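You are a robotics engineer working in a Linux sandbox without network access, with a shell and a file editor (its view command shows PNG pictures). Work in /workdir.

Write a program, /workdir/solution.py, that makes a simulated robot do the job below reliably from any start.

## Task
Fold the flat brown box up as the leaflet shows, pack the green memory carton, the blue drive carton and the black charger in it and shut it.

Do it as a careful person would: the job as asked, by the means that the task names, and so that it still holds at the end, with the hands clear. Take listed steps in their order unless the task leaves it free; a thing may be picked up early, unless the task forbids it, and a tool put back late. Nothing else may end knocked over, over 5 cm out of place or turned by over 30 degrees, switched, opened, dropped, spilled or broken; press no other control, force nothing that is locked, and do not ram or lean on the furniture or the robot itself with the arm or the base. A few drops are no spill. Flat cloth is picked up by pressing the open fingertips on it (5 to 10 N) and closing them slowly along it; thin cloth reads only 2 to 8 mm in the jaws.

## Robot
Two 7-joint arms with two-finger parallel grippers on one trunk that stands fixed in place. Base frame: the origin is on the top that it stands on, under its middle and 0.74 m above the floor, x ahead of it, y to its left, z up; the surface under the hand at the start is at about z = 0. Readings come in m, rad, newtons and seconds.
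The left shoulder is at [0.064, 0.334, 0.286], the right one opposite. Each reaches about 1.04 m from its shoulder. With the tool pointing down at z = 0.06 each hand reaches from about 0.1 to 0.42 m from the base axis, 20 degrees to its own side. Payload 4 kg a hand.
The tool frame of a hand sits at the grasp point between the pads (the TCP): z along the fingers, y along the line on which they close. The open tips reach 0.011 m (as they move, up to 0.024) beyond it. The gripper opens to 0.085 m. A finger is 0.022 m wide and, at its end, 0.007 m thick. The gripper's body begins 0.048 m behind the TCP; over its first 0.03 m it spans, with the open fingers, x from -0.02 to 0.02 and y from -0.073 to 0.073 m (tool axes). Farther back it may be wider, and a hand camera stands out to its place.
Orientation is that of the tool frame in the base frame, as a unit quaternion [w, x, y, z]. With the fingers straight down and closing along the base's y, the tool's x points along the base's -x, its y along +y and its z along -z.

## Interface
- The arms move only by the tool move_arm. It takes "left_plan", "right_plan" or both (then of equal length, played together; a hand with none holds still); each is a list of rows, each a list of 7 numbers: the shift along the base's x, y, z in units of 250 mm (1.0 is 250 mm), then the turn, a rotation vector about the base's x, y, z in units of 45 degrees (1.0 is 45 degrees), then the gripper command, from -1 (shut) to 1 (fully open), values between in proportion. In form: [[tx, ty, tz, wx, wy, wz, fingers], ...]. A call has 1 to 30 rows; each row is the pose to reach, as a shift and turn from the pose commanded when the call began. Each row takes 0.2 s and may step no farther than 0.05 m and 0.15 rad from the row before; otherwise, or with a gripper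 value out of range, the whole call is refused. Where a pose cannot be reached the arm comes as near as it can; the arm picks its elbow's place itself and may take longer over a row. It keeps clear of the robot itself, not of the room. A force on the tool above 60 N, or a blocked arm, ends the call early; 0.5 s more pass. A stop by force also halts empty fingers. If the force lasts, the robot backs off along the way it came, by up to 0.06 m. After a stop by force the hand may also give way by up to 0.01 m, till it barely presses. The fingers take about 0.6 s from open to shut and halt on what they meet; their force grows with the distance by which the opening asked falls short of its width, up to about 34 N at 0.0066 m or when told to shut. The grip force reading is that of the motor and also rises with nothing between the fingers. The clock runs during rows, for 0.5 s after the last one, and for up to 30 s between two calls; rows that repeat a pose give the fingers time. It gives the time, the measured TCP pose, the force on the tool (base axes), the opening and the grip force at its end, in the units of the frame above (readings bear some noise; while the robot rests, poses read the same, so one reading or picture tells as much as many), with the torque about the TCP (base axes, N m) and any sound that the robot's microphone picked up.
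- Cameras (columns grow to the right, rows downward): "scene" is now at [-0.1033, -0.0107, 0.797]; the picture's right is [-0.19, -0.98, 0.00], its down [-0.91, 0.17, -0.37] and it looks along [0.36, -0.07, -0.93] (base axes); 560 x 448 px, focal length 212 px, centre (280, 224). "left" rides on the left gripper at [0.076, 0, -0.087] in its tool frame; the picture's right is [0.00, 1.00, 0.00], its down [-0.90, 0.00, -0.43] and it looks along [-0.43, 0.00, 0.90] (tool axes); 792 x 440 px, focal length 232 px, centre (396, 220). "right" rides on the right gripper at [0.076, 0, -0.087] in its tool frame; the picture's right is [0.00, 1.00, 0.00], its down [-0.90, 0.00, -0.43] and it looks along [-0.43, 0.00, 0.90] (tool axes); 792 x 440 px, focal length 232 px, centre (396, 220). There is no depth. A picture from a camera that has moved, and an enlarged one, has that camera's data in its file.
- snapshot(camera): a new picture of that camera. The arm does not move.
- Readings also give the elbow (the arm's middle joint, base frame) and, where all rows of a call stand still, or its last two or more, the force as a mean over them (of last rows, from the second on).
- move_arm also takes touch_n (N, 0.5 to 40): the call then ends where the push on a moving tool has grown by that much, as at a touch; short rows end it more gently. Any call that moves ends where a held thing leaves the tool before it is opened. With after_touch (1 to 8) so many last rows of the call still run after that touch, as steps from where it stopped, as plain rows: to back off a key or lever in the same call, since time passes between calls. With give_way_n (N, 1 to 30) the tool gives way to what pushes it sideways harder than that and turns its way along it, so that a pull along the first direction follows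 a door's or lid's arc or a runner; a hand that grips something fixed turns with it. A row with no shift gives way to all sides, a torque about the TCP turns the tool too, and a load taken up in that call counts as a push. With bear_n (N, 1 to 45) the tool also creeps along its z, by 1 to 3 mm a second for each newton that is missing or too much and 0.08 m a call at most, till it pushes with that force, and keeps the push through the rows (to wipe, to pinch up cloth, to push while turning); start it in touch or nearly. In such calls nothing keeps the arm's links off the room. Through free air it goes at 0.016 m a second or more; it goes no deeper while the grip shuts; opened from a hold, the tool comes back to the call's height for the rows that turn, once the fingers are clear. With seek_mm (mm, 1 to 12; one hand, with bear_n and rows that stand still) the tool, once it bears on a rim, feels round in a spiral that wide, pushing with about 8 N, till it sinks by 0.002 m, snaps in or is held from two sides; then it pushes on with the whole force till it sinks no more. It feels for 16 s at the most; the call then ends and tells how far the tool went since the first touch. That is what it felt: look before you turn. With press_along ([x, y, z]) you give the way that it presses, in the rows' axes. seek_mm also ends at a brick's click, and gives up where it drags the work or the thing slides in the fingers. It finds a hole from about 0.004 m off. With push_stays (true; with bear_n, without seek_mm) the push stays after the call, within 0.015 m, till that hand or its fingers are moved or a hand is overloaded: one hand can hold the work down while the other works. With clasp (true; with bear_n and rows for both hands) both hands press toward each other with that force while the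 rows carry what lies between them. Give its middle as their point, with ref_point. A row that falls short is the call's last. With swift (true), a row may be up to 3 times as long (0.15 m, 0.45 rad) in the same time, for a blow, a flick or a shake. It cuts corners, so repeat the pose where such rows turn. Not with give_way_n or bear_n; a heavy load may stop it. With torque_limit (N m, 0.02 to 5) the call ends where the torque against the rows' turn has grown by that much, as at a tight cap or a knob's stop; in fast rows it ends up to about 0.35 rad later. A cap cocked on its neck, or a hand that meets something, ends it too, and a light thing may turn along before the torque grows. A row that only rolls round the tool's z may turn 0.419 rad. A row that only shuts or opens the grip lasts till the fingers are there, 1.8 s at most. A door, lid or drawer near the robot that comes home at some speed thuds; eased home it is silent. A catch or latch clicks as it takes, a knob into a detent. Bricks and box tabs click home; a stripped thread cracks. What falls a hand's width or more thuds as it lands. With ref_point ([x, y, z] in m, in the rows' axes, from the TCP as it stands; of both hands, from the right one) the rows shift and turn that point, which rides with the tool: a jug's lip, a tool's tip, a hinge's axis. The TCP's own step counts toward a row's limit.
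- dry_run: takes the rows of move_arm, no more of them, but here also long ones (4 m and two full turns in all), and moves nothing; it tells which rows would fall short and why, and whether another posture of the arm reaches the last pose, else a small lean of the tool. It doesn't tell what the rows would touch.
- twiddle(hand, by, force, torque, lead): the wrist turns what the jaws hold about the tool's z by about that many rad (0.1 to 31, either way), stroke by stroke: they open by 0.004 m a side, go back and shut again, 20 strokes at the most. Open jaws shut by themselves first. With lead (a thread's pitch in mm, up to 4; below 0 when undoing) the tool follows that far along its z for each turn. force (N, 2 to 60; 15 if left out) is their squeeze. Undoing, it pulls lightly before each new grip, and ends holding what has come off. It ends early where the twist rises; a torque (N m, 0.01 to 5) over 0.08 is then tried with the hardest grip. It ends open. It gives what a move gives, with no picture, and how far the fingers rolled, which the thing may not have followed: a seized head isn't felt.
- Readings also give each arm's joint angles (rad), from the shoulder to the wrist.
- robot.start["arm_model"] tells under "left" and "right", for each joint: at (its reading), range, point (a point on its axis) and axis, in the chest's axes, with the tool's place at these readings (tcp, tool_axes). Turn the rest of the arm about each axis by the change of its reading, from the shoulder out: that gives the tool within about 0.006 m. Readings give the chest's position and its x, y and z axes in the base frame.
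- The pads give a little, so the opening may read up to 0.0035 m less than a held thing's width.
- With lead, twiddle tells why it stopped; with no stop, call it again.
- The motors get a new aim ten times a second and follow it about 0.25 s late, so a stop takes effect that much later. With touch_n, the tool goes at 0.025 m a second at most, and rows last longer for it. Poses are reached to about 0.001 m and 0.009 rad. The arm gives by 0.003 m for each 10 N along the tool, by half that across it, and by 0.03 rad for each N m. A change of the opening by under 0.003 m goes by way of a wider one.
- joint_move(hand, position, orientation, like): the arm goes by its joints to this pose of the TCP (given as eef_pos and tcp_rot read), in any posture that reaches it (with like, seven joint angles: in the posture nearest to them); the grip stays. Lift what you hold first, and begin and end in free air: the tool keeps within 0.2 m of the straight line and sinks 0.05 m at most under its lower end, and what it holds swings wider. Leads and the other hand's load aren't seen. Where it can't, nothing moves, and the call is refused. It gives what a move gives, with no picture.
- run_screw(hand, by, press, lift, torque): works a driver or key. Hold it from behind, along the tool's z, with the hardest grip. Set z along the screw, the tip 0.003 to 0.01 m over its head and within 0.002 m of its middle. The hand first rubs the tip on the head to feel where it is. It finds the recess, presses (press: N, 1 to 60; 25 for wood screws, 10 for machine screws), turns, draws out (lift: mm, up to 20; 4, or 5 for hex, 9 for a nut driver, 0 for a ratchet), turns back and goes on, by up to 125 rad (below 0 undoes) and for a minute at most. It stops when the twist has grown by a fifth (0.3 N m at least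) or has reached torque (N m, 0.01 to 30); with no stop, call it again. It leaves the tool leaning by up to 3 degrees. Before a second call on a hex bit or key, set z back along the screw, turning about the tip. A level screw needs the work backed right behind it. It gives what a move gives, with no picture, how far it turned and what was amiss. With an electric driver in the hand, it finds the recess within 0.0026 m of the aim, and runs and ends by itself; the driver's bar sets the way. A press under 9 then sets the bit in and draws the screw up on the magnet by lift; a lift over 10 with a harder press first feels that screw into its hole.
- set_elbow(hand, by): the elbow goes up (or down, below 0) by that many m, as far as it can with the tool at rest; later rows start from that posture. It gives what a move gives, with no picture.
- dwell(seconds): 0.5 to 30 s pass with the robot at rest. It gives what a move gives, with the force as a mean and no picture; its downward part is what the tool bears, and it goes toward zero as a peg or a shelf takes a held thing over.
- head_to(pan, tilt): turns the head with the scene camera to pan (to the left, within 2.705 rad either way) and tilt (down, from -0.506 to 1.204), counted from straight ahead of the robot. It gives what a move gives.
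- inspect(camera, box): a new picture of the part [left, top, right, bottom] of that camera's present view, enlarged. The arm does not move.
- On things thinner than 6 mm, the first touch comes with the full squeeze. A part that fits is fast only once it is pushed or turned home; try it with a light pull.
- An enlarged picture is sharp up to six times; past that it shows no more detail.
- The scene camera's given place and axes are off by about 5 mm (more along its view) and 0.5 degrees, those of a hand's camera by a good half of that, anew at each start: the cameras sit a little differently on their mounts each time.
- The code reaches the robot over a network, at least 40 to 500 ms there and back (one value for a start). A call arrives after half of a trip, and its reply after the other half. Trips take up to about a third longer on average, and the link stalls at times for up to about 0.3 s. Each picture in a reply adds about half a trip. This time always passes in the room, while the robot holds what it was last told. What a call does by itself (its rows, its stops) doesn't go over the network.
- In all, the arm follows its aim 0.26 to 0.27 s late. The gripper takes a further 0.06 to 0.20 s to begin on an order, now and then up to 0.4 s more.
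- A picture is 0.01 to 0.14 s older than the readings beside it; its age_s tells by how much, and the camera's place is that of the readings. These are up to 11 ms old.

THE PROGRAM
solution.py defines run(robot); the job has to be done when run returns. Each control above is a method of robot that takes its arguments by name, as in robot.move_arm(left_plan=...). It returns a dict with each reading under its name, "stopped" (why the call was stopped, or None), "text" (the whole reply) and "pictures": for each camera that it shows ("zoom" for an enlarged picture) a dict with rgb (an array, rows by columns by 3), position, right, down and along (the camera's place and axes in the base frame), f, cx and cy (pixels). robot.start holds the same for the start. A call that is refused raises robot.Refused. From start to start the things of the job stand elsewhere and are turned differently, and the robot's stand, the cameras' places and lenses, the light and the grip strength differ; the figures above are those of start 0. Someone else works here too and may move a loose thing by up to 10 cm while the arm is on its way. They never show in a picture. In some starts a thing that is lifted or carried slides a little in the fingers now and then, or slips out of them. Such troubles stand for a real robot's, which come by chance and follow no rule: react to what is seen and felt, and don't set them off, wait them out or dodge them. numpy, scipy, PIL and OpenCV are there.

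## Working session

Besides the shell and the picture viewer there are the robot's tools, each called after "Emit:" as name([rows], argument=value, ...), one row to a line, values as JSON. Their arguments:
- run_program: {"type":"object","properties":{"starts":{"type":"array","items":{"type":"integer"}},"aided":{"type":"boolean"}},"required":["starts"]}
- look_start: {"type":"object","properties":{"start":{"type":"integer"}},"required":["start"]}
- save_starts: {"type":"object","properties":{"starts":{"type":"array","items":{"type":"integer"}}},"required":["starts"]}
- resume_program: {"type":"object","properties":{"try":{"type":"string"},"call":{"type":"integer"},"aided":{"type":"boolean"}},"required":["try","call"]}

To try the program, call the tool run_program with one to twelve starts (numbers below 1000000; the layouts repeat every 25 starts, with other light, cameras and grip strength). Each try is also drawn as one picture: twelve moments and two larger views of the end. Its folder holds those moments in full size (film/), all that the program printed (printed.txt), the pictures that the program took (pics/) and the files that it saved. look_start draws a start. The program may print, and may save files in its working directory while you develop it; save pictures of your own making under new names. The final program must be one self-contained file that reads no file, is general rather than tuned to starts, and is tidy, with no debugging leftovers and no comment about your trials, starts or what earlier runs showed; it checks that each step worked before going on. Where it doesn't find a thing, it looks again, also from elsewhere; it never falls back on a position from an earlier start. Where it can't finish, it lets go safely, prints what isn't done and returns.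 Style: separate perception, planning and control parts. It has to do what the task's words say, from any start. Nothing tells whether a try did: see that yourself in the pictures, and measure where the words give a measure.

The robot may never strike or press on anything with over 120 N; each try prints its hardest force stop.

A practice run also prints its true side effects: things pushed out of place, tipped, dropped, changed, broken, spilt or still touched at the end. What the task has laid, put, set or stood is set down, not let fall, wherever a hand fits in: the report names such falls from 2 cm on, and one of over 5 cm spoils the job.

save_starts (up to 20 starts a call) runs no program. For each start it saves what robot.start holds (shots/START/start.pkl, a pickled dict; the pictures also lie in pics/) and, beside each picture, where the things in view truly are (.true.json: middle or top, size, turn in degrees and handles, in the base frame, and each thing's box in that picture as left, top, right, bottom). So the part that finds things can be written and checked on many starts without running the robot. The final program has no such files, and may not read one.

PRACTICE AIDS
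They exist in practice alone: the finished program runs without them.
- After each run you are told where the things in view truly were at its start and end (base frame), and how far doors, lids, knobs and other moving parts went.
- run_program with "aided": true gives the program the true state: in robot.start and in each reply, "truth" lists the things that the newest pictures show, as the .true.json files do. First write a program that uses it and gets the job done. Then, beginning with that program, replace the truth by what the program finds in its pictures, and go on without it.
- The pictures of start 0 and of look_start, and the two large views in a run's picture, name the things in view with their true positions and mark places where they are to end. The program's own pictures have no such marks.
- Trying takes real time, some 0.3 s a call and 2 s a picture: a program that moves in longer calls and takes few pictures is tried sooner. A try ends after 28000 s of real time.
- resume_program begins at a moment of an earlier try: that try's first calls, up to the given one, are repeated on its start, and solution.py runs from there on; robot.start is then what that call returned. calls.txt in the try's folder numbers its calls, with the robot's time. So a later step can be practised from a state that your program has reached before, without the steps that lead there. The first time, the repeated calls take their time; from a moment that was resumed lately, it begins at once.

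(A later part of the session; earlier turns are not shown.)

```bash
cd /workdir && cat src/5_job.py
```

```text
# ======================================================================================================
# The job
# ======================================================================================================

SIDES = [side_name(side, 'side') for side in (-1, 1)]
WINGS = [side_name(side, 'lid wing') for side in (-1, 1)]
FRONT = ['front wall', 'wall top', 'inner wall']


class Job:
    """The steps of the leaflet, each with its check. A step that fails is tried again from a fresh look."""

    def __init__(self, robot):
        self.arms = Arms(robot)
        self.cameras = self.window = self.walls = self.box = None
        self.views, self.looked_after = [], None
        self.places, self.packed, self.unsettled = {}, set(), set()
        self.latched = False

    def steps(self):
        steps = [('look round', self.face_the_room, ()),
                 ('find the flat box', self.survey, ()),
                 ('clear the bench', self.clear_the_way, ())]
        steps += [(f'fold up the {side_name(side, "side")}', self.fold_side, (side,)) for side in (1, -1)]
        steps += [(f'fold in the {ear_name(side, end)}', self.fold_ear, (side, end))
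                  for side in (1, -1) for end in (-1, 1)]
        steps += [('raise the front wall', self.raise_front, ()),
                  ('roll the inner wall over and latch it', self.latch_front, ()),
                  ('fold up the back wall', self.fold_back_wall, ())]
        steps += [(f'fold the {name}', self.fold_lid_part, (name,)) for name in (*WINGS[::-1], 'lid flap')]
        steps += [('stand the box on its base', self.stand_tray, ())]
        steps += [(f'pack the {item.name}', self.pack, (item,)) for item in ITEMS]
        return steps + [('shut the lid', self.shut_lid, ())]

    def attempt(self, title, step, arguments, tries=4):
        """Returns whether the step got done."""
        for _ in range(tries):
            try:
                step(*arguments)
                return True
            except Trouble as trouble:
                print(f'{title}: {trouble}')
                self.let_go()
        return False

    def run(self):
        steps = self.steps()
        for index, (title, step, arguments) in enumerate(steps):
            if not self.attempt(title, step, arguments):
                print('Not done: ' + '; '.join(title for title, _, _ in steps[index:]) + '.')
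                return
        print('The box is folded, packed and shut.')

    # ---- looking

    def safe_height(self):
        top = self.box.outline_points()[:, 2].max() if self.box else 0.15
        return max(top + 0.05, 0.10)

    def view(self, camera):
        return self.cameras.view(camera, self.arms.picture(camera))

    def overview(self):
        return self.cameras.view('scene', self.arms.picture('scene', self.window))

    def look(self, *free):
        """From the rest poses, find the box's place and the named angles anew."""
        self.arms.go_to_rest(self.safe_height())
        self.views = [self.overview()] + [self.view(hand) for hand in HANDS]
        self.box = track_box(self.views, self.box, free)
        self.looked_after = self.arms.moves

    def fresh_look(self, *free):
        """Look, unless nothing has been moved since the last look."""
        if self.looked_after != self.arms.moves:
            self.look(*free)

    def confirm_box(self, *hands):
        """Check that the box still lies where the plan has it."""
        seen = next(box_guesses([self.overview()] + [self.view(hand) for hand in hands], self.box, ()))
        distance, turned = seen.place.strays(self.box.place)
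        if distance > 5 or turned > 2.5:
            raise Trouble('the box has moved')

    def require(self, name, least, most=120):
        if not least <= self.box.angle(name) <= most:
            raise Trouble(f'the {name} stands at {self.box.angle(name):.0f} degrees')

    def face_the_room(self):
        """Aim the head at the work. The front of the box needs room on the right: if that is scarce, mirror all."""
        self.arms.go_to_rest(0.0)
        self.arms.call('head_to', pan=0.0, tilt=1.15)
        picture = self.arms.picture('scene')
        view = plain_view('scene', picture, bench_colour([picture]))
        right_end, left_end = bench_ends(view)
        if left_end + right_end > 0.02:
            self.arms = Arms(Mirror(self.arms.robot, self.arms.reading))
            right_end, left_end = -left_end, -right_end
        self.window, self.walls = work_window(view), wall_balls((right_end, left_end))

    def survey(self):
        """Find the blank, and calibrate the cameras on it from several sides."""
        arms = self.arms
        arms.go_to_rest(0.0)
        pictures = [('scene', arms.picture('scene', self.window))] + [(hand, arms.picture(hand)) for hand in HANDS]
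        for hand in HANDS:
            arms.travel(**{hand: viewpoints(hand)[:1]})
            pictures.append((hand, arms.picture(hand)))
            arms.go_to_rest(0.0)
        self.cameras = Cameras(pictures)
        self.box = self.cameras.blank
        self.views, self.looked_after = [self.cameras.view(*pair) for pair in pictures], arms.moves

    def locate(self, item):
        """Find the item in the last views, or else from other viewpoints."""
        place = find_item(self.views[:1], item, CARD)
        if not place or not lies_in_tray(place, self.box.place):
            place = find_item(self.views, item)
        for index, hand in itertools.product((2, 1, 0), HANDS):
            if not place:
                self.arms.travel(**{hand: [viewpoints(hand)[index].at_least(self.safe_height())]})
                self.views.append(self.view(hand))
                self.arms.go_to_rest(self.safe_height())
                place = find_item(self.views[-1:], item)
        if not place:
            raise Trouble(f'the {item.name} is nowhere to be seen')
        self.places[item] = place
        return place

    # ---- letting go

    def let_go(self):
        """Open what is gripped, back off along the fingers and go to rest."""
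        arms, self.looked_after = self.arms, None
        for hand in HANDS:
            try:
                arms.take_bearings(hand)
                if arms.aim[hand].pos[2] < 0.2:
                    if arms.gap(hand) > 0.001:
                        arms.grip(hand, arms.gap(hand) + 0.016)
                    arms.move(hand, arms.aim[hand].backed(0.05), step=0.02)
                    arms.take_bearings(hand)
            except Trouble as trouble:
                print(f'letting go: {trouble}')
        try:
            arms.go_to_rest(self.safe_height())
        except Trouble as trouble:
            print(f'letting go: {trouble}')

    # ---- moving the items

    def floor_at(self, place):
        return CARD if lies_in_tray(place, self.box.place) else 0.0

    def plan_move(self, item, goals, depth):
        """The hand, grasp and goal with which to take the item from where it was seen to one of the goals."""
        def fixed(in_tray):
            return np.concatenate([self.walls, card_balls(self.box, in_tray)])

        place = self.places[item]
        in_tray = lies_in_tray(place, self.box.place)
        others = [item_balls(other, at) for other, at in self.places.items() if other is not item and not in_tray]
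        return plan_transfer(item, place, np.concatenate([fixed(in_tray), *others]), goals, fixed(True), depth)

    def transfer(self, hand, grasp, goal, carry_height):
        """Pick an item up and set it down at the goal; if that fails, put it back."""
        arms, item = self.arms, grasp.item
        self.take(hand, grasp, self.places[item])
        self.unsettled.add(item)
        origin = arms.aim[hand]
        try:
            self.set_down(hand, replace(grasp, side_lean=0).pose(goal, self.floor_at(goal), 0), carry_height)
        except Trouble:
            if arms.is_carrying(hand):
                self.set_down(hand, origin.opened(item.width / 1000), carry_height)
            raise
        self.unsettled.remove(item)
        self.places[item] = goal

    def take(self, hand, grasp, place):
        """Look at the item from close by, and grip it."""
        arms, item, floor = self.arms, grasp.item, self.floor_at(place)
        arms.come_over(hand, grasp.pose(place, floor, 36).raised(0.06), self.safe_height())
        seen = find_item([self.view(hand)], item, floor)
        if seen:
            seen = replace(seen, yaw=place.yaw + wrap(2 * (seen.yaw - place.yaw)) / 2)
        if not seen or seen.strays(place)[0] > 12 or seen.strays(place)[1] > 10:
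            raise Trouble(f'the {item.name} is not where it was')
        around = grasp.pose(seen, floor, TRAY_PLAY if floor else BENCH_PLAY)
        arms.move(hand, around.raised(0.045 if floor else grasp.depth / 1000 + 0.012))
        if arms.move(hand, around, step=0.005, touch_n=5):
            raise Trouble(f'the fingers came down on something by the {item.name}')
        arms.grip(hand, 0.0)
        if abs(1000 * arms.gap(hand) - item.width + 1.5) > 4:
            raise Trouble(f'the {item.name} is not square in the fingers')

    def set_down(self, hand, pose, height):
        """Carry the held item over the pose, lower it till it touches, and let it go."""
        arms, holding = self.arms, pose.opened(0.0)
        arms.travel(**{hand: [arms.aim[hand].at_least(pose.pos[2] + height), holding.raised(height),
                              holding.raised(min(height, 0.058))]})
        if not arms.is_carrying(hand):
            raise Trouble('the item has slipped out of the fingers')
        arms.move(hand, holding.raised(-0.006), step=0.005, touch_n=3)
        if arms.aim[hand].pos[2] > pose.pos[2] + 0.016:
            raise Trouble('the item came down on something')
        arms.grip(hand, pose.gap + RELEASE_PLAY / 1000)
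        arms.lift(hand, 0.06)

    def park(self, item):
        bench = BenchMap(self.views, self.box, self.places, item)
        goals = {hand: parking_places(bench, item, self.places[item], hand) for hand in HANDS}
        self.transfer(*self.plan_move(item, goals, depth=item.height - 4), carry_height=0.04)

    def clear_the_way(self):
        """Park every item that lies where the box or the hands will need room."""
        for _ in range(2 * len(ITEMS)):
            self.fresh_look()
            blocking = [item for item in ITEMS
                        if item not in self.packed and is_in_the_way(item, self.locate(item), self.box)]
            if not blocking:
                return
            self.park(max(blocking, key=lambda item: self.places[item].x + 0.5 * abs(self.places[item].y)))
        raise Trouble('items still lie in the way')

    def is_in_slot(self, item):
        """Goes by the view from above where it can: from the sides, the walls hide a part of the item."""
        seen = find_item(self.views[:1], item, CARD) or find_item(self.views[1:], item, CARD)
        return bool(seen) and lies_in_slot(item, seen, self.box.place)

    def pack(self, item):
        """Set the item down in its slot. One that has only fallen there is taken up and set down properly."""
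        self.fresh_look('back wall', 'lid')
        if item in self.unsettled or not self.is_in_slot(item):
            self.bring_box(LID_STATION, slack=40)
            place = self.locate(item)
            slot = self.box.place.point(item.slot, SLOT_Y)
            goals = dict.fromkeys(HANDS, [(0.0, Place(slot[0], slot[1], self.box.place.yaw))])
            try:
                plan = self.plan_move(item, goals, PACKING_DEPTH)
            except Trouble:
                self.park(item)
                raise
            over_lid = self.box.place.to_own(place.point(0, 0))[1] > WALL_CREASE
            self.transfer(*plan, carry_height=self.safe_height() - 0.03 if over_lid else 0.062)
            self.look('back wall', 'lid')
            if not self.is_in_slot(item):
                raise Trouble(f'the {item.name} does not lie in its place')
        self.packed.add(item)

    # ---- moving the box

    def slide_blank(self, goal):
        """Take the flat blank between the two hands, by its edges, and slide it to the goal."""
        arms, places = self.arms, places_between(self.box.place, goal, pitch=3)
        edges = plan_clasp(places)
        arms.travel(**{hand: [edges[hand](places[0], 10).raised(0.08)] for hand in HANDS})
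        self.confirm_box(*HANDS)
        for place, off, up, step in ((places[0], 10, 0.01, 0.045), (places[0], 10, 0, 0.004), (places[0], -2.5, 0, 0.004)):
            arms.play({hand: straight_path(arms.aim[hand], [edges[hand](place, off).raised(up)], step, 8) for hand in HANDS})
        arms.play({hand: [edges[hand](place, -2.5) for place in places] for hand in HANDS})
        arms.play({hand: [edges[hand](goal, off) for off in (1, 5, 9)] for hand in HANDS})
        self.box = replace(self.box, place=goal)

    def slide_by_pinch(self, hand, path, goal):
        """Pinch a standing wall at the first pose of the path and slide the box along it."""
        arms, jaws = self.arms, path[0].opened(0.04)
        arms.come_over(hand, jaws.raised(0.06), self.safe_height())
        self.confirm_box(OTHER[hand])
        if arms.move(hand, jaws, step=0.005, touch_n=6):
            raise Trouble('the fingers came down on the wall')
        arms.grip(hand, 0.0)
        arms.move(hand, *path[1:])
        arms.grip(hand, 0.04)
        arms.lift(hand, 0.06)
        self.box = replace(self.box, place=goal)

    def is_at(self, station, slack=12):
        distance, turned = self.box.place.strays(station)
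        return distance < slack and turned < slack / 2

    def bring_box(self, station, slack=12):
        """Bring the part-folded box to the station, by a wall that already stands."""
        for _ in range(3):
            if self.is_at(station, slack):
                return
            self.clear_the_way()
            start = self.box.place
            swing = wrap(station.yaw - start.yaw)
            places = places_between(start, station, swing % 360 if swing < -120 else swing)
            if self.latched and abs(swing) < 30:
                hand, path = 'right', [front_jaws(place, RIM_MIDDLE, 22, 0, 0.0) for place in places]
            else:
                hand, path = plan_carry(self.box, 1, places)
            self.slide_by_pinch(hand, path, station)
            self.look(*[name for name in SIDES if self.box.angle(name) > 45 and not self.latched])
        raise Trouble('the box did not follow the hand')

    def bring_blank(self):
        for _ in range(4):
            self.clear_the_way()
            station = SIDES_STATION if sin(self.box.place.yaw) > 0 else TURNING_STATION
            if self.is_at(station):
                return
            self.slide_blank(station)
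        raise Trouble('the blank did not follow the hands')

    # ---- folding

    def hold(self, hand, pose, force):
        self.arms.press(hand, pose, force, self.safe_height())
        self.confirm_box(OTHER[hand])

    def wedge(self, hand, pusher, length, force, angle=0.0):
        """Push the fingers against the free edge of a panel till it will ride up; returns the radius reached."""
        arms, low = self.arms, max((length - 10) * sin(angle) - 4, -2.2)
        arms.come_over(hand, pusher.at(length + 8, low + 7), self.safe_height())
        arms.move(hand, pusher.at(length + 8, low), step=0.003)
        idle = arms.steady_force(hand) @ pusher.out
        radius = length - 5.5
        while radius > length - 16:
            arms.move(hand, pusher.at(radius * cos(angle), low), step=0.003)
            push = arms.steady_force(hand) @ pusher.out - idle
            if push > force - 1.5:
                return radius
            radius -= min(4, (force - push) / 2.5)
        if angle < 5:
            raise Trouble('the fingers did not meet the edge of the card')
        return length - 10

    def fold_panel(self, hand, pusher, name, length, force, top, seconds):
        """Swing a panel that lies on the bench up and past upright, and hold it there so that the crease sets."""
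        arms, start = self.arms, max(self.box.angle(name), 0.0)
        radius = self.wedge(hand, pusher, length, force, start)
        near = min(radius, length - 8)

        def arc(angle):
            return pusher.behind(angle, np.interp(angle, (55, 90), (radius, near)))

        rising = [pusher.wedging(angle, radius) for angle in (2, 4, 7, 10, 14, 18, 22, 26, 30, 35, 40, 45, 50, 55)
                  if angle > start]
        arms.move(hand, *rising, *map(arc, np.linspace(max(start, 60), top, 16)))
        arms.wait(seconds)
        arms.move(hand, *map(arc, np.linspace(top, 50, 9)))
        arms.lift(hand, 0.06)
        arms.lift(OTHER[hand], 0.06)
        self.box = self.box.folded({name: top - 60})
        self.look(name)

    def fold_side(self, side):
        name = side_name(side, 'side')
        self.fresh_look(name)
        if side < 0:
            self.bring_box(SIDES_STATION)
        else:
            self.bring_blank()
        if self.box.angle(name) < 74:
            hand, pusher, hold = plan_side_fold(self.box.place, side)
            self.hold(OTHER[hand], hold, 35)
            self.fold_panel(hand, pusher, name, SIDE_LENGTH, force=12, top=140, seconds=10)
        self.require(name, 70)

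    def fold_ear(self, side, end):
        arms, name, top = self.arms, ear_name(side, end), 150
        self.fresh_look(name)
        self.require(side_name(side, 'side'), 55)
        self.bring_box(SIDES_STATION, slack=20)
        hand, at, hold = plan_ear_fold(self.box, side, end, top)
        self.hold(OTHER[hand], hold, 20)
        arms.come_over(hand, at(-35), self.safe_height())
        arms.move(hand, *map(at, np.linspace(-28, top, 20)))
        arms.wait(5)
        arms.move(hand, *map(at, np.linspace(top, 55, 10)))
        arms.lift(hand, 0.07)
        arms.lift(OTHER[hand], 0.07)
        self.box = self.box.folded({name: 85})
        self.look(name, side_name(side, 'side'))
        self.require(name, 45)

    def hold_base(self):
        place = self.box.place
        rot = attitude(place.axis(0, 1), (place.axis(1, 0), 8), (place.axis(0, 1), 28))
        self.hold('left', tips_on(place.point(35, 28, CARD), rot), 35)

    def raise_front(self):
        """Curl the tip of the front up, scoop it into the jaws and lift it about the front crease."""
        arms = self.arms
        self.fresh_look(*FRONT)
        self.bring_box(FRONT_STATION)
        if self.box.angle('front wall') > 35:
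            return
        place = self.box.place
        self.hold_base()
        pusher = Pusher(place.point(0, -115.3), place.axis(0, -1), FRONT_LEAN)
        radius = self.wedge('right', pusher, 46.2, 8, min(sum(map(self.box.angle, FRONT)), 20))
        arms.move('right', *(pusher.wedging(angle, radius) for angle in np.linspace(3, 55, 18)),
                  *(pusher.behind(angle, 39) for angle in (62, 68, 74)))
        arms.wait(2)
        arms.move('right', pusher.at(58, 38), pusher.at(58, 70), step=0.01)

        def jaws(wall, tilt, gap, back=0.0):
            y, z = -WALL_CREASE - 48.8 * cos(wall), CARD / 2 + 48.8 * sin(wall)
            return front_jaws(place, y - 24.5 * sin(tilt) - back, z + 24.5 * cos(tilt), tilt, gap)

        arms.travel(right=[jaws(0, 38, 0.044, back=42).raised(0.06)])
        arms.move('right', jaws(0, 38, 0.044, back=42), step=0.015)
        if arms.move('right', jaws(0, 38, 0.044), step=0.005, touch_n=8):
            raise Trouble('the edge of the card did not go into the jaws')
        arms.grip('right', 0.0)
        arms.move('right', *(jaws(wall, 38 * (1 - wall / 85), 0.0) for wall in np.linspace(0, 97, 22)))
        arms.wait(6)
        arms.move('right', *(jaws(wall, min(90 - wall, 25), 0.0) for wall in np.linspace(95, 55, 8)))
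        arms.grip('right', 0.03)
        arms.move('right', arms.aim['right'].backed(0.05))
        arms.lift('left', 0.06)
        self.box = self.box.folded({'front wall': 52, 'wall top': 10, 'inner wall': 10})
        self.look(*FRONT)
        self.require('front wall', 35)

    def bend_inner_wall(self):
        """Push the top of the raised front inward and down over the ears."""
        arms, place = self.arms, self.box.place

        def finger(y, z):
            return front_jaws(place, y - 6.5 * cos(22), z - 6.5 * sin(22), 22, 0.0)

        arms.come_over('right', finger(-145, 66), self.safe_height())
        arms.move('right', finger(-90, 72), step=0.01)
        bend = ((-60, 76), (-45, 73), (-40, 66), (-42, 58), (-44, 52), (-45, 46))
        arms.move('right', *(finger(y, z) for y, z in bend), step=0.004)
        arms.wait(4)
        arms.move('right', *(finger(y, z) for y, z in ((-52, 62), (-75, 85), (-110, 100), (-140, 100))), step=0.012)

    def roll_inner_wall(self):
        """One pad stands the front wall up while the other rolls the inner wall down."""
        arms, place, gap = self.arms, self.box.place, 0.04
        arms.come_over('right', outer_pad(place, -140, 29, 48, gap), self.safe_height())
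        walls = [(-WALL_CREASE - 36 * cos(wall) - 1.5 * sin(wall), 1.5 + 36 * sin(wall) - 1.5 * cos(wall), 48)
                 for wall in (55, 75, 91)]
        roll = [(-110, 29, 48), *walls] + [(-67, z, tilt) for z, tilt in
                                           ((36, 30), (36, 15), (36, 5), (27, 5), (20, 3), (14, 0), (8, 0))]
        arms.move('right', *(outer_pad(place, *way, gap) for way in roll), step=0.005, swing=4)
        self.box = self.box.folded(dict.fromkeys(FRONT + SIDES + [ear_name(side, -1) for side in (-1, 1)], 90))

    def squeeze_front(self):
        """Squeeze the two walls together. Pulling up and rocking lets the tabs slide over the base to their slots;
        pushing down then dips them in, so that they stay when the fingers open."""
        arms, place = self.arms, self.box.place

        def squeezing(z, gap, tilt=0):
            return outer_pad(place, -67, z, tilt, gap).opened(0.0)

        for z, gap in ((8, 0.03), (13, 0.03), (13, 0.022), (16, 0.022), (16, 0.014)):
            arms.move('right', outer_pad(place, -67, z, 0, gap), step=0.006)
        for z, gap in ((18, 0.014), (20, 0.01), (22, 0.01)):
            arms.move('right', squeezing(z, gap), step=0.006)
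        for _ in range(5):
            if arms.gap('right') > 0.0099:
                arms.move('right', *(squeezing(22, 0.01, tilt) for tilt in (-7, 5, 0)), swing=3)
        if arms.gap('right') > 0.012:
            raise Trouble('the inner wall did not come up against the front wall')
        for z in range(16, 0, -2):
            if arms.force('right')[2] < 16:
                arms.move('right', squeezing(z, 0.01), step=0.003)
        arms.wait(2)
        arms.grip('right', 0.03)
        arms.lift('right', 0.06)

    def press_wall_top(self):
        arms, place = self.arms, self.box.place
        arms.come_over('right', front_jaws(place, RIM_MIDDLE, 66, 0, 0.0), 0.08)
        for z in np.arange(50, 31, -2):
            if arms.force('right')[2] < 31:
                arms.move('right', front_jaws(place, RIM_MIDDLE, z, 0, 0.0), step=0.003)
        arms.lift('right', 0.04)

    def latch_front(self):
        self.raise_front()
        self.hold_base()
        if self.box.angle('front wall') < 82:
            self.bend_inner_wall()
            self.roll_inner_wall()
        else:
            self.arms.come_over('right', outer_pad(self.box.place, -75, 12, 0, 0.036), self.safe_height())
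        self.squeeze_front()
        self.press_wall_top()
        self.arms.lift('left', 0.06)
        self.look('front wall')
        if self.arms.sounds.count('click') < 2:
            raise Trouble('the tabs did not click home')
        self.require('front wall', 84)
        self.latched = True

    def pinch_tray(self, tipped_by):
        arms, jaws = self.arms, tray_pinch(self.box.place, tipped_by, 0.04)
        arms.come_over('right', jaws.backed(0.06), self.safe_height())
        arms.move('right', jaws, step=0.015)
        arms.grip('right', 0.0)

    def release_tray(self):
        self.arms.grip('right', 0.04)
        self.arms.move('right', self.arms.aim['right'].backed(0.055))

    def fold_back_wall(self):
        """With the lid held down, roll the tray up about the back crease. It stays tipped, the lid on the bench."""
        arms = self.arms
        self.fresh_look('back wall')
        if self.box.tipped and self.box.angle('back wall') > 30:
            return
        if not self.box.tipped:
            self.bring_box(LID_STATION)
        place = self.box.place
        tipped_by = self.box.angle('back wall') if self.box.tipped else 0
        self.hold('left', tips_on(place.point(-75, 212, CARD), attitude(place.axis(0, 1))), 25)
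        self.pinch_tray(tipped_by)
        arms.move('right', *(tray_pinch(place, angle, 0.0) for angle in np.linspace(tipped_by, 96, 15)))
        arms.wait(8)
        arms.move('right', *(tray_pinch(place, angle, 0.0) for angle in np.linspace(90, 50, 7)))
        self.release_tray()
        arms.lift('left', 0.06)
        self.box = replace(self.box.folded({'back wall': 43}), tipped=True)
        self.look('back wall')
        if not self.box.tipped:
            raise Trouble('the tray has fallen back')
        self.require('back wall', 28)

    def fold_lid_part(self, name):
        self.fresh_look(name)
        place = self.box.place
        right, back = place.axis(1, 0), place.axis(0, 1)
        hand, pusher, spot, rot = {
            WINGS[1]: ('right', Pusher(place.point(WING_CREASE, 186), right), (-40, 200), attitude(-back, (back, 10))),
            WINGS[0]: ('left', Pusher(place.point(-WING_CREASE, 195), -right, camera=-1), (50, 185),
                       attitude(right, (right, 20), (back, -12))),
            'lid flap': ('left', Pusher(place.point(0, FLAP_CREASE), back, -12), (20, 150),
                         attitude(right, (right, 12), (back, -10)))}[name]
        length, force, top, least, most = ((FLAP_LENGTH, 16, 117, 45, 80) if name == 'lid flap'
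                                           else (WING_LENGTH, 10, 158, 82, 110))
        if self.box.angle(name) < least:
            self.hold(OTHER[hand], tips_on(place.point(*spot, CARD), rot), 35)
            self.fold_panel(hand, pusher, name, length, force, top, seconds=6)
        self.require(name, least, most)

    def stand_tray(self):
        self.fresh_look('back wall')
        if self.box.tipped:
            tipped_by = self.box.angle('back wall')
            self.pinch_tray(tipped_by)
            self.arms.move('right', *(tray_pinch(self.box.place, angle, 0.0) for angle in np.linspace(tipped_by, 0, 9)))
            self.release_tray()
            self.box = replace(self.box, tipped=False)
            self.look('back wall', 'lid')
        if self.box.tipped:
            raise Trouble('the tray has tipped up again')

    def shut_lid(self):
        """The left hand swings the lid over; the right holds the rim, then steers the flap in behind it."""
        arms = self.arms
        self.fresh_look('back wall', 'lid')
        self.bring_box(LID_STATION, slack=30)
        place, wall, lid = self.box.place, self.box.angle('back wall'), self.box.angle('lid')
        right, back = place.axis(1, 0), place.axis(0, 1)
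        guide, upright = Pusher(place.point(5, 0), -back, 12), max(lid, 33)
        if lid < 25:
            self.hold('right', tips_on(place.point(10, -68, RIM_HEIGHT), attitude(right, (right, 17), (back, -25))), 15)
        arms.come_over('left', behind_lid(place, wall, lid).shifted(0.025 * back), self.safe_height())
        arms.move('left', behind_lid(place, wall, lid), step=0.008)
        arms.move('left', *(behind_lid(place, angle, lid) for angle in np.linspace(wall, 90, 14)),
                  *(behind_lid(place, 90, angle) for angle in np.linspace(lid, upright, 8)))
        if lid < 25:
            arms.move('right', arms.aim['right'].raised(0.02), arms.aim['right'].raised(0.02).shifted(-0.06 * back))
            arms.take_bearings('right')
        arms.travel(right=[guide.at(125, 90, 12), guide.at(105, 54, 12)])
        arms.move('left', *(behind_lid(place, 90, angle) for angle in np.linspace(upright, max(upright, 50), 4)))
        arms.move('left', *(behind_lid(place, 90, angle, 62) for angle in np.linspace(max(upright, 50), 75, 11)), step=0.005)
        for out, angle in ((80, 75), (74, 75), (68, 74), (62, 73), (57, 73), (53, 73), (53, 76), (53, 80), (53, 84)):
            arms.play({'right': straight_path(arms.aim['right'], [guide.at(out, 54, 12)], 0.003, 8),
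                       'left': [behind_lid(place, 90, angle, 62)]})
        arms.move('right', guide.at(80, 58, 12), guide.at(120, 100, 12), step=0.01)
        arms.move('left', *(behind_lid(place, 90, angle, 62) for angle in (88, 92, 96)), step=0.002)
        arms.wait(8)
        arms.move('left', arms.aim['left'].raised(0.02), step=0.004)
        self.box = self.box.folded({'back wall': 90, 'lid': 90, 'lid flap': 87})
        self.look('back wall', 'lid')
        self.require('back wall', 84)
        self.require('lid', 84)


def run(robot):
    Job(robot).run()
```

```bash
cd /workdir && cat src/3_planning.py
```

```text
# ======================================================================================================
# Planning: hand poses for each move, chosen for reach and clearance
# ======================================================================================================

SIDES_STATION = Place(0.237, 0.0, 90)
TURNING_STATION = Place(0.15, 0.0, -90)
FRONT_STATION = Place(0.237, -0.04, 0)
LID_STATION = Place(0.25, -0.12, 0)
WORK_STRIP = (-0.345, 0.275)
PACKING_DEPTH = 11
BENCH_PLAY, TRAY_PLAY, RELEASE_PLAY = 22, 12, 9
BOUNDS_MIDDLE, BOUNDS_HALF_SIZE = (0.22, 0.0, 0.25), (0.40, 0.80, 0.30)

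SHOULDERS = {hand: np.array([0.06, SIDE[hand] * 0.33, 0.286]) for hand in HANDS}
LEAST_WRIST_DISTANCE = 0.245
MOST_ROLL = 166
ROBOT_BALLS = np.array([(0, 0, z, 0.052) for z in (0.0, 0.04)]
                       + [(x, 0, z, 0.032) for x in (0.02, 0.048) for z in (0.05, 0.08)]
                       + [(0, 0, z, 0.035) for z in np.arange(0.1, 0.5, 0.04)]
                       + [(0.06, y, z, 0.05) for y in (-0.333, 0.333) for z in np.arange(0, 0.33, 0.04)])
FINGER_BALLS = 6


REST_JOINTS = [0.2, 0.15, 0.0, 2.05, 0.0, 0.92, -0.2]


def rest_pose(hand):
    """Out of the other hand's way, with the camera on the work."""
    return Pose(np.array([0.36, SIDE[hand] * 0.27, 0.21]), attitude(AHEAD))


def viewpoints(hand):
    """Poses from which the hand's camera sees the middle of the bench, the trunk's side and the outer part."""
    side = SIDE[hand]
    return [Pose(np.array([x, side * y, z]), attitude(heading(side * camera)))
            for x, y, z, camera in ((0.26, 0.04, 0.21, -90), (0.20, 0.12, 0.18, 60), (0.33, 0.34, 0.20, 60))]


def hand_balls(poses):
    """The hand, its camera and the wrist as balls (x, y, z, radius) at each of the poses."""
    placed = []
    for pose in poses:
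        half = 500 * pose.gap
        pairs = ((half + 3, 13, 12), (half + 4, -4, 13), (0.8 * half + 16, -27, 22), (40 + half / 6, -56, 26))
        balls = [(0, sign * y, z, radius) for y, z, radius in pairs for sign in (1, -1)]
        balls += [(0, 0, -75, 40), (0, 0, -110, 42), (-32, 0, -103, 29), (55, 0, -102, 26), (80, 0, -102, 25),
                  (52, 18, -152, 34), (52, -18, -152, 34)] + [(0, 0, -z, 47) for z in (160, 205, 250, 295, 335)]
        balls = np.array(balls) / 1000
        balls[:, :3] = pose.rot.apply(balls[:, :3]) + pose.pos
        placed.append(balls)
    return np.concatenate(placed)


def card_balls(box, in_tray):
    """The edges of the card that stand up from the bench, as balls.

    A hand that works in the tray passes closer to the side walls than balls can tell, so these are then left out.
    """
    points = box.outline_points()
    x, _, z = box.place.to_own(points).T
    points = points[(z > 12) & ~(in_tray & (np.abs(x) > 90) & (z < RIM_HEIGHT + 6))]
    return np.column_stack([points, np.zeros(len(points))])


def wall_balls(ends):
    """The bench may end at a wall on either side; each is stood in for by a huge ball."""
    return np.array([(0.25, end + np.sign(end) * 50, 0.2, 50) for end in ends])


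def elbow_swing(hand, pose, elbow):
    """How far the elbow stands out of the upright plane through shoulder and wrist."""
    return abs((elbow - SHOULDERS[hand]) @ heading(outward(hand, pose) + 90))


def clearance(balls, others):
    if not len(others):
        return 1.0
    distances = np.linalg.norm(balls[:, None, :3] - others[None, :, :3], axis=2)
    return (distances - balls[:, None, 3] - others[None, :, 3]).min()


def split_attitude(rot):
    """The camera's azimuth and the lean (a rotation vector) that make up a tool orientation."""
    along = rot.apply(UP)
    axis = np.cross(along, UP)
    size = np.linalg.norm(axis)
    lean = axis / size * np.arctan2(size, -along[2]) if size > 1e-9 else np.zeros(3)
    return azimuth((Rotation.from_rotvec(-lean) * rot).apply(AHEAD)), lean


def outward(hand, pose):
    """The camera's azimuth at which the last joint is in the middle of its range."""
    return azimuth(pose.wrist - SHOULDERS[hand])


def leeway(hand, poses, obstacles=()):
    """The least room, in metres, that the arm has to its limits, the robot and the obstacles at these poses."""
    reach = min(np.linalg.norm(pose.wrist - SHOULDERS[hand]) for pose in poses) - LEAST_WRIST_DISTANCE
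    rolls = [wrap(split_attitude(pose.rot)[0] - outward(hand, pose)) for pose in poses]
    roll = (MOST_ROLL - np.abs(np.degrees(np.unwrap(np.radians(rolls)))).max()) / 1000
    balls = hand_balls(poses)
    body = balls.reshape(len(poses), -1, 4)[:, FINGER_BALLS:]
    return min(reach, roll, (body[..., 2] - body[..., 3]).min(), clearance(balls, ROBOT_BALLS),
               clearance(balls, obstacles))


def best_choice(options, what, enough=0.022):
    """Of (leeway, cost, choice) options, the cheapest choice that has enough room, or else the roomiest."""
    room, _, choice = max(options, key=lambda option: min(option[0], enough) - option[1])
    if room < -0.004:
        raise Trouble(f'no way to reach {what}')
    return choice


def within_bounds(poses):
    """The poses, provided that they all lie over the bench."""
    if not all(np.all(np.abs(pose.pos - BOUNDS_MIDDLE) < BOUNDS_HALF_SIZE) for pose in poses):
        raise Trouble('a move would leave the work space')
    return poses


def straight_path(start, targets, step, swing):
    """Poses along straight lines through the targets, at most a step and a swing apart."""
    path = []
    for target in within_bounds(targets):
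        change = (target.rot * start.rot.inv()).as_rotvec()
        shift = target.pos - start.pos
        count = int(max(np.linalg.norm(shift) / step, np.degrees(np.linalg.norm(change)) / swing)) + 1
        path += [Pose(start.pos + shift * share, Rotation.from_rotvec(change * share) * start.rot, target.gap)
                 for share in np.linspace(0, 1, count + 1)[1:]]
        start = target
    return path


def travel_path(hand, start, last_joint, targets):
    """Like straight_path, but the tool rolls the way round that keeps the last joint within its range,
    and each leg bows out as far as it must to stay clear of the shoulder and the trunk."""
    camera, lean = split_attitude(start.rot)
    near = outward(hand, start) - SIDE[hand] * np.degrees(last_joint)
    camera = near + wrap(camera - near)
    path = []
    for target in within_bounds(targets):
        next_camera, next_lean = split_attitude(target.rot)
        next_camera = outward(hand, target) + wrap(next_camera - outward(hand, target))
        shift, roll, tilt = target.pos - start.pos, next_camera - camera, next_lean - lean
        turning = np.hypot(roll, np.degrees(np.linalg.norm(tilt)))
        needed, legs = min(leeway(hand, [start]), leeway(hand, [target]), 0.012) - 0.003, []
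        for bow, way in [(0.0, AHEAD), *itertools.product((0.03, 0.06, 0.09, 0.12, 0.16), (AHEAD, LEFTWARD, -LEFTWARD))]:
            count = int(max(np.linalg.norm(np.abs(shift) + np.pi * bow * np.abs(way)) / 0.045, turning / 7)) + 1
            leg = [Pose(start.pos + shift * share + bow * np.sin(np.pi * share) * way,
                        Rotation.from_rotvec(lean + tilt * share) * attitude(heading(camera + roll * share)), target.gap)
                   for share in np.linspace(0, 1, count + 1)[1:]]
            legs.append((min(leeway(hand, leg), needed) - 0.02 * bow, leg))
            if legs[-1][0] >= needed - 0.02 * bow:
                break
        path += max(legs, key=lambda leg: leg[0])[1]
        start, camera, lean = target, next_camera, next_lean
    return path


def plan_hold(hand, points, obstacles):
    """A pose that presses the shut fingers on one of the points, clear of the obstacles."""
    options = []
    for (rank, point), camera, ahead, aside in itertools.product(
            enumerate(points), (0, -90, 90), (0, 10, 20, 30), (-20, -10, 0, 10, 20)):
        pose = tips_on(point, attitude(heading(camera), (AHEAD, ahead), (LEFTWARD, aside)))
        cost = 0.0002 * np.hypot(ahead, aside) + 0.001 * rank
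        options.append((leeway(hand, [pose, pose.raised(0.07)], obstacles), cost, pose))
    return best_choice(options, 'a place to hold the box')


@dataclass(frozen=True)
class Pusher:
    """Shut fingers that work with their narrow side, in the upright plane across a crease.

    The wrist leans along the crease by lean; the camera is on the outer (1) or the inner (-1) side.
    """
    crease: np.ndarray
    out: np.ndarray
    lean: float = 0.0
    camera: int = 1

    def at(self, out, up, tilt=0.0):
        """The pose whose inner bottom corner is that far out from the crease and up from the bench."""
        along = np.cross(UP, self.out)
        rot = attitude(self.out * self.camera, (self.out, tilt), (along, self.lean))
        corner = self.crease + self.out * out / 1000 + UP * (up / 1000 + SHUT_TIP_HALF_THICKNESS * abs(sin(self.lean)))
        return Pose(corner - rot.apply([-FINGER_HALF_WIDTH * self.camera, 0, tip_reach(0)]), rot)

    def wedging(self, angle, radius):
        """On the arc on which the panel's edge rides up by friction."""
        return self.at(radius * cos(angle), radius * sin(angle) - 0.5)

    def behind(self, angle, radius, pivot_height=CARD / 2, tilt=0.0):
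        """Against the outer face of the panel when it is folded to this angle."""
        return self.at(radius * cos(angle) + CARD / 2 * sin(angle),
                       radius * sin(angle) - CARD / 2 * cos(angle) + pivot_height, tilt)

    def sweep(self, length):
        return [self.at(length + 8, 70), self.at(length + 8, 0), self.behind(80, length - 10),
                self.behind(145, length - 10)]


def plan_side_fold(place, side):
    """The hand and pusher that fold a side wall, and the other hand's hold."""
    out = place.axis(side, 0)
    hand = 'left' if out[1] > 0 else 'right'
    options = []
    for y, lean in itertools.product((0, -20, 20), range(-32, 33, 4)):
        pusher = Pusher(place.point(side * SIDE_CREASE, y), out, lean)
        options.append((leeway(hand, pusher.sweep(SIDE_LENGTH)), 0.0003 * abs(lean) + 0.0002 * abs(y), (y, pusher)))
    y, pusher = best_choice(options, 'a side wall')
    points = [place.point(-side * x, y, CARD) for x in (55, 40, 25)]
    return hand, pusher, plan_hold(OTHER[hand], points, hand_balls(pusher.sweep(SIDE_LENGTH)))


def ear_poses(box, side, end, top, leans):
    """A function from the ear's angle (and the tips' height) to the pose that pushes it there."""
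    place, low, radius = box.place, 9, 40
    wall_x = SIDE_CREASE + (low + 6) / np.tan(np.radians(box.angle(side_name(side, 'side'))))

    def at(angle, height=low):
        share = np.clip(angle / top, 0, 1)
        rot = attitude(place.axis(side * cos(26 * share), -end * sin(26 * share)),
                       (place.axis(-side, 0), leans[0] + (14 - leans[0]) * share), (AHEAD, leans[1]))
        along, normal = place.axis(-side * sin(angle), end * cos(angle)), place.axis(side * cos(angle), end * sin(angle))
        axes = rot.as_matrix()
        stand_off = CARD / 2 + 11 * abs(normal @ axes[:, 0]) + 9 * abs(normal @ axes[:, 1])
        crease = place.point(side * wall_x, EAR_CREASE[end], height)
        return tips_on(crease + (along * radius + normal * stand_off) / 1000, rot)

    return at


def plan_ear_fold(box, side, end, top):
    """The hand and pose function that fold an ear in, and the other hand's hold."""
    def sweep(at):
        return [at(-35, 75), at(-35), at(40), at(90), at(top), at(60, 70)]

    hand = 'left' if box.place.axis(side, 0)[1] > 0 else 'right'
    options = []
    for leans in itertools.product((0, 5, 10, 15), repeat=2):
        at = ear_poses(box, side, end, top, leans)
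        options.append((leeway(hand, sweep(at)), 0.0004 * leans[0] + 0.0006 * leans[1], at))
    at = best_choice(options, 'an ear', enough=0.015)
    points = [box.place.point(-side * x, -end * y, CARD) for x, y in ((55, 20), (40, 20), (55, 0), (40, 0))]
    return hand, at, plan_hold(OTHER[hand], points, hand_balls(sweep(at)))


def plan_clasp(places):
    """For each hand, a function from a place of the flat blank and a stand-off to the pose at its edge."""
    def edge_poses(hand, y, half_width, lean, camera):
        side = SIDE[hand] * np.sign(places[0].axis(1, 0)[1])
        return lambda place, off: Pusher(place.point(0, y), place.axis(side, 0), lean, camera).at(half_width + off, -0.2)

    options = []
    ends = (places[0], places[len(places) // 2], places[-1])
    for y, half_width in ((0, 146.5), (-40, 146.5), (40, 146.5), (-85, 144.4), (80, 144.4), (186, 133)):
        rooms, cost, edges = [], 0.0, {}
        for hand in HANDS:
            tries = []
            for lean, camera in itertools.product(range(-24, 25, 4), (1, -1)):
                edge = edge_poses(hand, y, half_width, lean, camera)
                poses = [edge(places[0], 12)] + [edge(place, 0) for place in ends] + [edge(places[-1], 12)]
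                far = max(pose.pos[0] for pose in poses) - 0.33
                tries.append((leeway(hand, poses), 0.0004 * abs(lean) + 0.003 * (camera < 0) + 0.2 * max(far, 0), edge))
            room, price, edges[hand] = max(tries, key=lambda option: min(option[0], 0.022) - option[1])
            rooms.append(room)
            cost += price
        options.append((min(rooms), cost, edges))
    return best_choice(options, 'the edges of the blank')


def plan_carry(box, side, places):
    """The hand and poses that slide the box through the places by a pinch on a standing side wall."""
    wall = box.angle(side_name(side, 'side'))
    if wall < 55:
        raise Trouble('no wall stands to carry the box by')
    grip_x = SIDE_CREASE + 22 / np.tan(np.radians(wall))
    options = []
    for hand, camera, y, lean in itertools.product(HANDS, (1, -1), (0, -25, 25), range(-24, 25, 8)):
        def pinch(place):
            rot = attitude(place.axis(0, camera), (place.axis(0, 1), lean))
            return tips_around(place.point(side * grip_x, y, 22), rot, 0.0)

        path = [pinch(place) for place in places]
        probes = [path[0].opened(0.04)] + path[::3] + [path[-1].opened(0.04)]
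        across = max(-SIDE[hand] * pose.pos[1] for pose in path)
        options.append((leeway(hand, probes), 0.0002 * abs(lean) + 0.0001 * abs(y) + 0.03 * across, (hand, path)))
    return best_choice(options, 'a wall to carry the box by')


FRONT_LEAN = 17


def front_jaws(place, y, z, tilt, gap):
    """Jaws that close across the front wall, their middle at (y, z), the wrist tilted toward the front."""
    rot = attitude(place.axis(1, 0), (place.axis(0, -1), tilt), (place.axis(1, 0), FRONT_LEAN))
    return tips_around(place.point(0, y, z), rot, gap)


def outer_pad(place, y, z, tilt, gap):
    """The same jaws, placed by the tip of the pad that is outside the box."""
    return front_jaws(place, y + 500 * gap * cos(tilt), z + 500 * gap * sin(tilt), tilt, gap)


def tray_pinch(place, tipped_by, gap):
    """A pinch on the right side wall, with the tray tipped up about the back crease."""
    rot = attitude(place.axis(0, -1), (place.axis(0, -1), 55))
    flat = tips_around(place.point(SIDE_CREASE, 5, 26), rot, 0.0)
    crease, tipping = place.point(0, WALL_CREASE, CARD / 2), turn(place.axis(-1, 0), tipped_by)
    return Pose(crease + tipping.apply(flat.pos - crease), tipping * rot, gap)


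def behind_lid(place, wall, lid, radius=107):
    """Shut fingers against the outside of the lid: at its far end while it hangs over them, then at the radius."""
    pusher, slope = Pusher(place.point(-5, WALL_CREASE), place.axis(0, 1), -8), wall + lid
    out, up = (LID_CREASE - WALL_CREASE) * np.array([cos(wall), sin(wall)]) + (0, CARD / 2)
    if slope < 90:
        length = FLAP_CREASE - LID_CREASE
        return pusher.at(out + length * cos(slope) + CARD / 2, up + length * sin(slope) - 16)
    return pusher.at(out + radius * cos(slope) + CARD / 2 * sin(slope), up + radius * sin(slope) - CARD / 2 * cos(slope),
                     np.interp(slope, (90, 150), (0, 15)))


@dataclass(frozen=True)
class Grasp:
    """How a hand holds an item across its width: how deep, the camera's end of it, and two leans of the wrist."""
    item: Item
    depth: float
    camera: int
    lean: float
    side_lean: float

    def pose(self, place, floor, play):
        """With the item at the place and the fingers open by play beyond its width."""
        rot = attitude(place.axis(0, self.camera), (place.axis(0, 1), self.lean), (place.axis(1, 0), self.side_lean))
        holding = tips_on(place.point(0, 0, floor + self.item.height - self.depth), rot, self.item.width / 1000)
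        return holding.opened((self.item.width + play) / 1000)


def item_balls(item, place):
    ends = item.length / 2 - item.width / 2
    centres = place.to_room([(0, y, item.height - item.width / 2) for y in (-ends, 0, ends)])
    return np.column_stack([centres, np.full(3, item.width / 2000)])


def grasp_options(hand, item, place, obstacles, depth, most_lean=48):
    """(leeway, cost, grasp) for the ways in which the hand could take the item from above, the best first."""
    options = []
    for camera, lean, side_lean in itertools.product((1, -1), range(-most_lean, most_lean + 1, 4), (0, -7, 7)):
        grasp = Grasp(item, depth, camera, lean, side_lean)
        pose = grasp.pose(place, 0, BENCH_PLAY)
        cost = 0.0002 * abs(lean) + 0.001 * abs(side_lean) + 0.0001 * max(camera * lean, 0)
        options.append((leeway(hand, [pose, pose.raised(0.05)], obstacles), cost, grasp))
    return sorted(options, key=lambda option: option[1] - min(option[0], 0.022))


def plan_transfer(item, place, obstacles, goals, goal_obstacles, depth):
    """The hand, grasp and goal (of each hand's (cost, place) goals, either way round) with which to move an item."""
    options = []
    for hand in HANDS:
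        across = -SIDE[hand] * place.y
        if across > (0.2 if place.x > 0.12 else 0.0):
            continue
        for room, cost, grasp in grasp_options(hand, item, place, obstacles, depth)[:24]:
            for (goal_cost, goal), flip in itertools.product(goals[hand], (0, 180)):
                goal = replace(goal, yaw=goal.yaw + flip)
                pose = replace(grasp, side_lean=0).pose(goal, 0, RELEASE_PLAY)
                goal_room = leeway(hand, [pose.raised(by) for by in (0, 0.04, 0.08, 0.12)], goal_obstacles)
                options.append((min(room, goal_room), cost + goal_cost + 0.02 * across, (hand, grasp, goal)))
    if not options:
        raise Trouble(f'no free place for the {item.name}')
    return best_choice(options, f'the {item.name}')


def parking_places(bench, item, place, hand):
    """The best few (cost, place) at which the item would lie free, outside the work strip, on the hand's side."""
    edge = abs(WORK_STRIP[hand == 'left']) + item.width / 2000 + 0.012
    found = []
    for x, y in itertools.product(np.arange(0.27, 0.40, 0.01), np.arange(edge, edge + 0.22, 0.01)):
        goal = Place(x, SIDE[hand] * y, -90)
        if bench.is_bare(goal, item.width / 2 + 24, item.length / 2 + 6):
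            way = np.linspace(place.point(0, 0), goal.point(0, 0), 12)
            squeeze = max(0.075 - bench.room_at(way[4:]).min(), 0)
            found.append((0.05 * (y - edge) + 0.04 * abs(x - 0.30) + 0.3 * squeeze, goal))
    return sorted(found, key=lambda option: option[0])[:4]


def is_in_the_way(item, place, box):
    """Whether the item lies where the box or the hands need room, or where no upright hand could take it."""
    corners = item.corners(place, 0)
    if corners[:, 1].max() > WORK_STRIP[0] and corners[:, 1].min() < WORK_STRIP[1]:
        return True
    if np.linalg.norm(box.outline_points()[:, None, :2] - corners[None, :, :2], axis=2).min() < 0.04:
        return True
    hand = 'left' if place.y > 0 else 'right'
    room, _, grasp = grasp_options(hand, item, place, (), PACKING_DEPTH, most_lean=16)[0]
    return room < 0.01 or grasp.side_lean != 0


def lies_in_tray(place, box_place):
    x, y, _ = box_place.to_own(place.point(0, 0))
    return abs(x) < SIDE_CREASE and abs(y) < WALL_CREASE


def lies_in_slot(item, place, box_place):
    """Whether the item lies in the box, near enough to its slot to leave room for the others."""
    corners = box_place.to_own(item.corners(place, 0))
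    return (np.abs(corners[:, 0] - item.slot).max() < item.width / 2 + 7
            and np.abs(corners[:, 1] - SLOT_Y).max() < item.length / 2 + 8)
```

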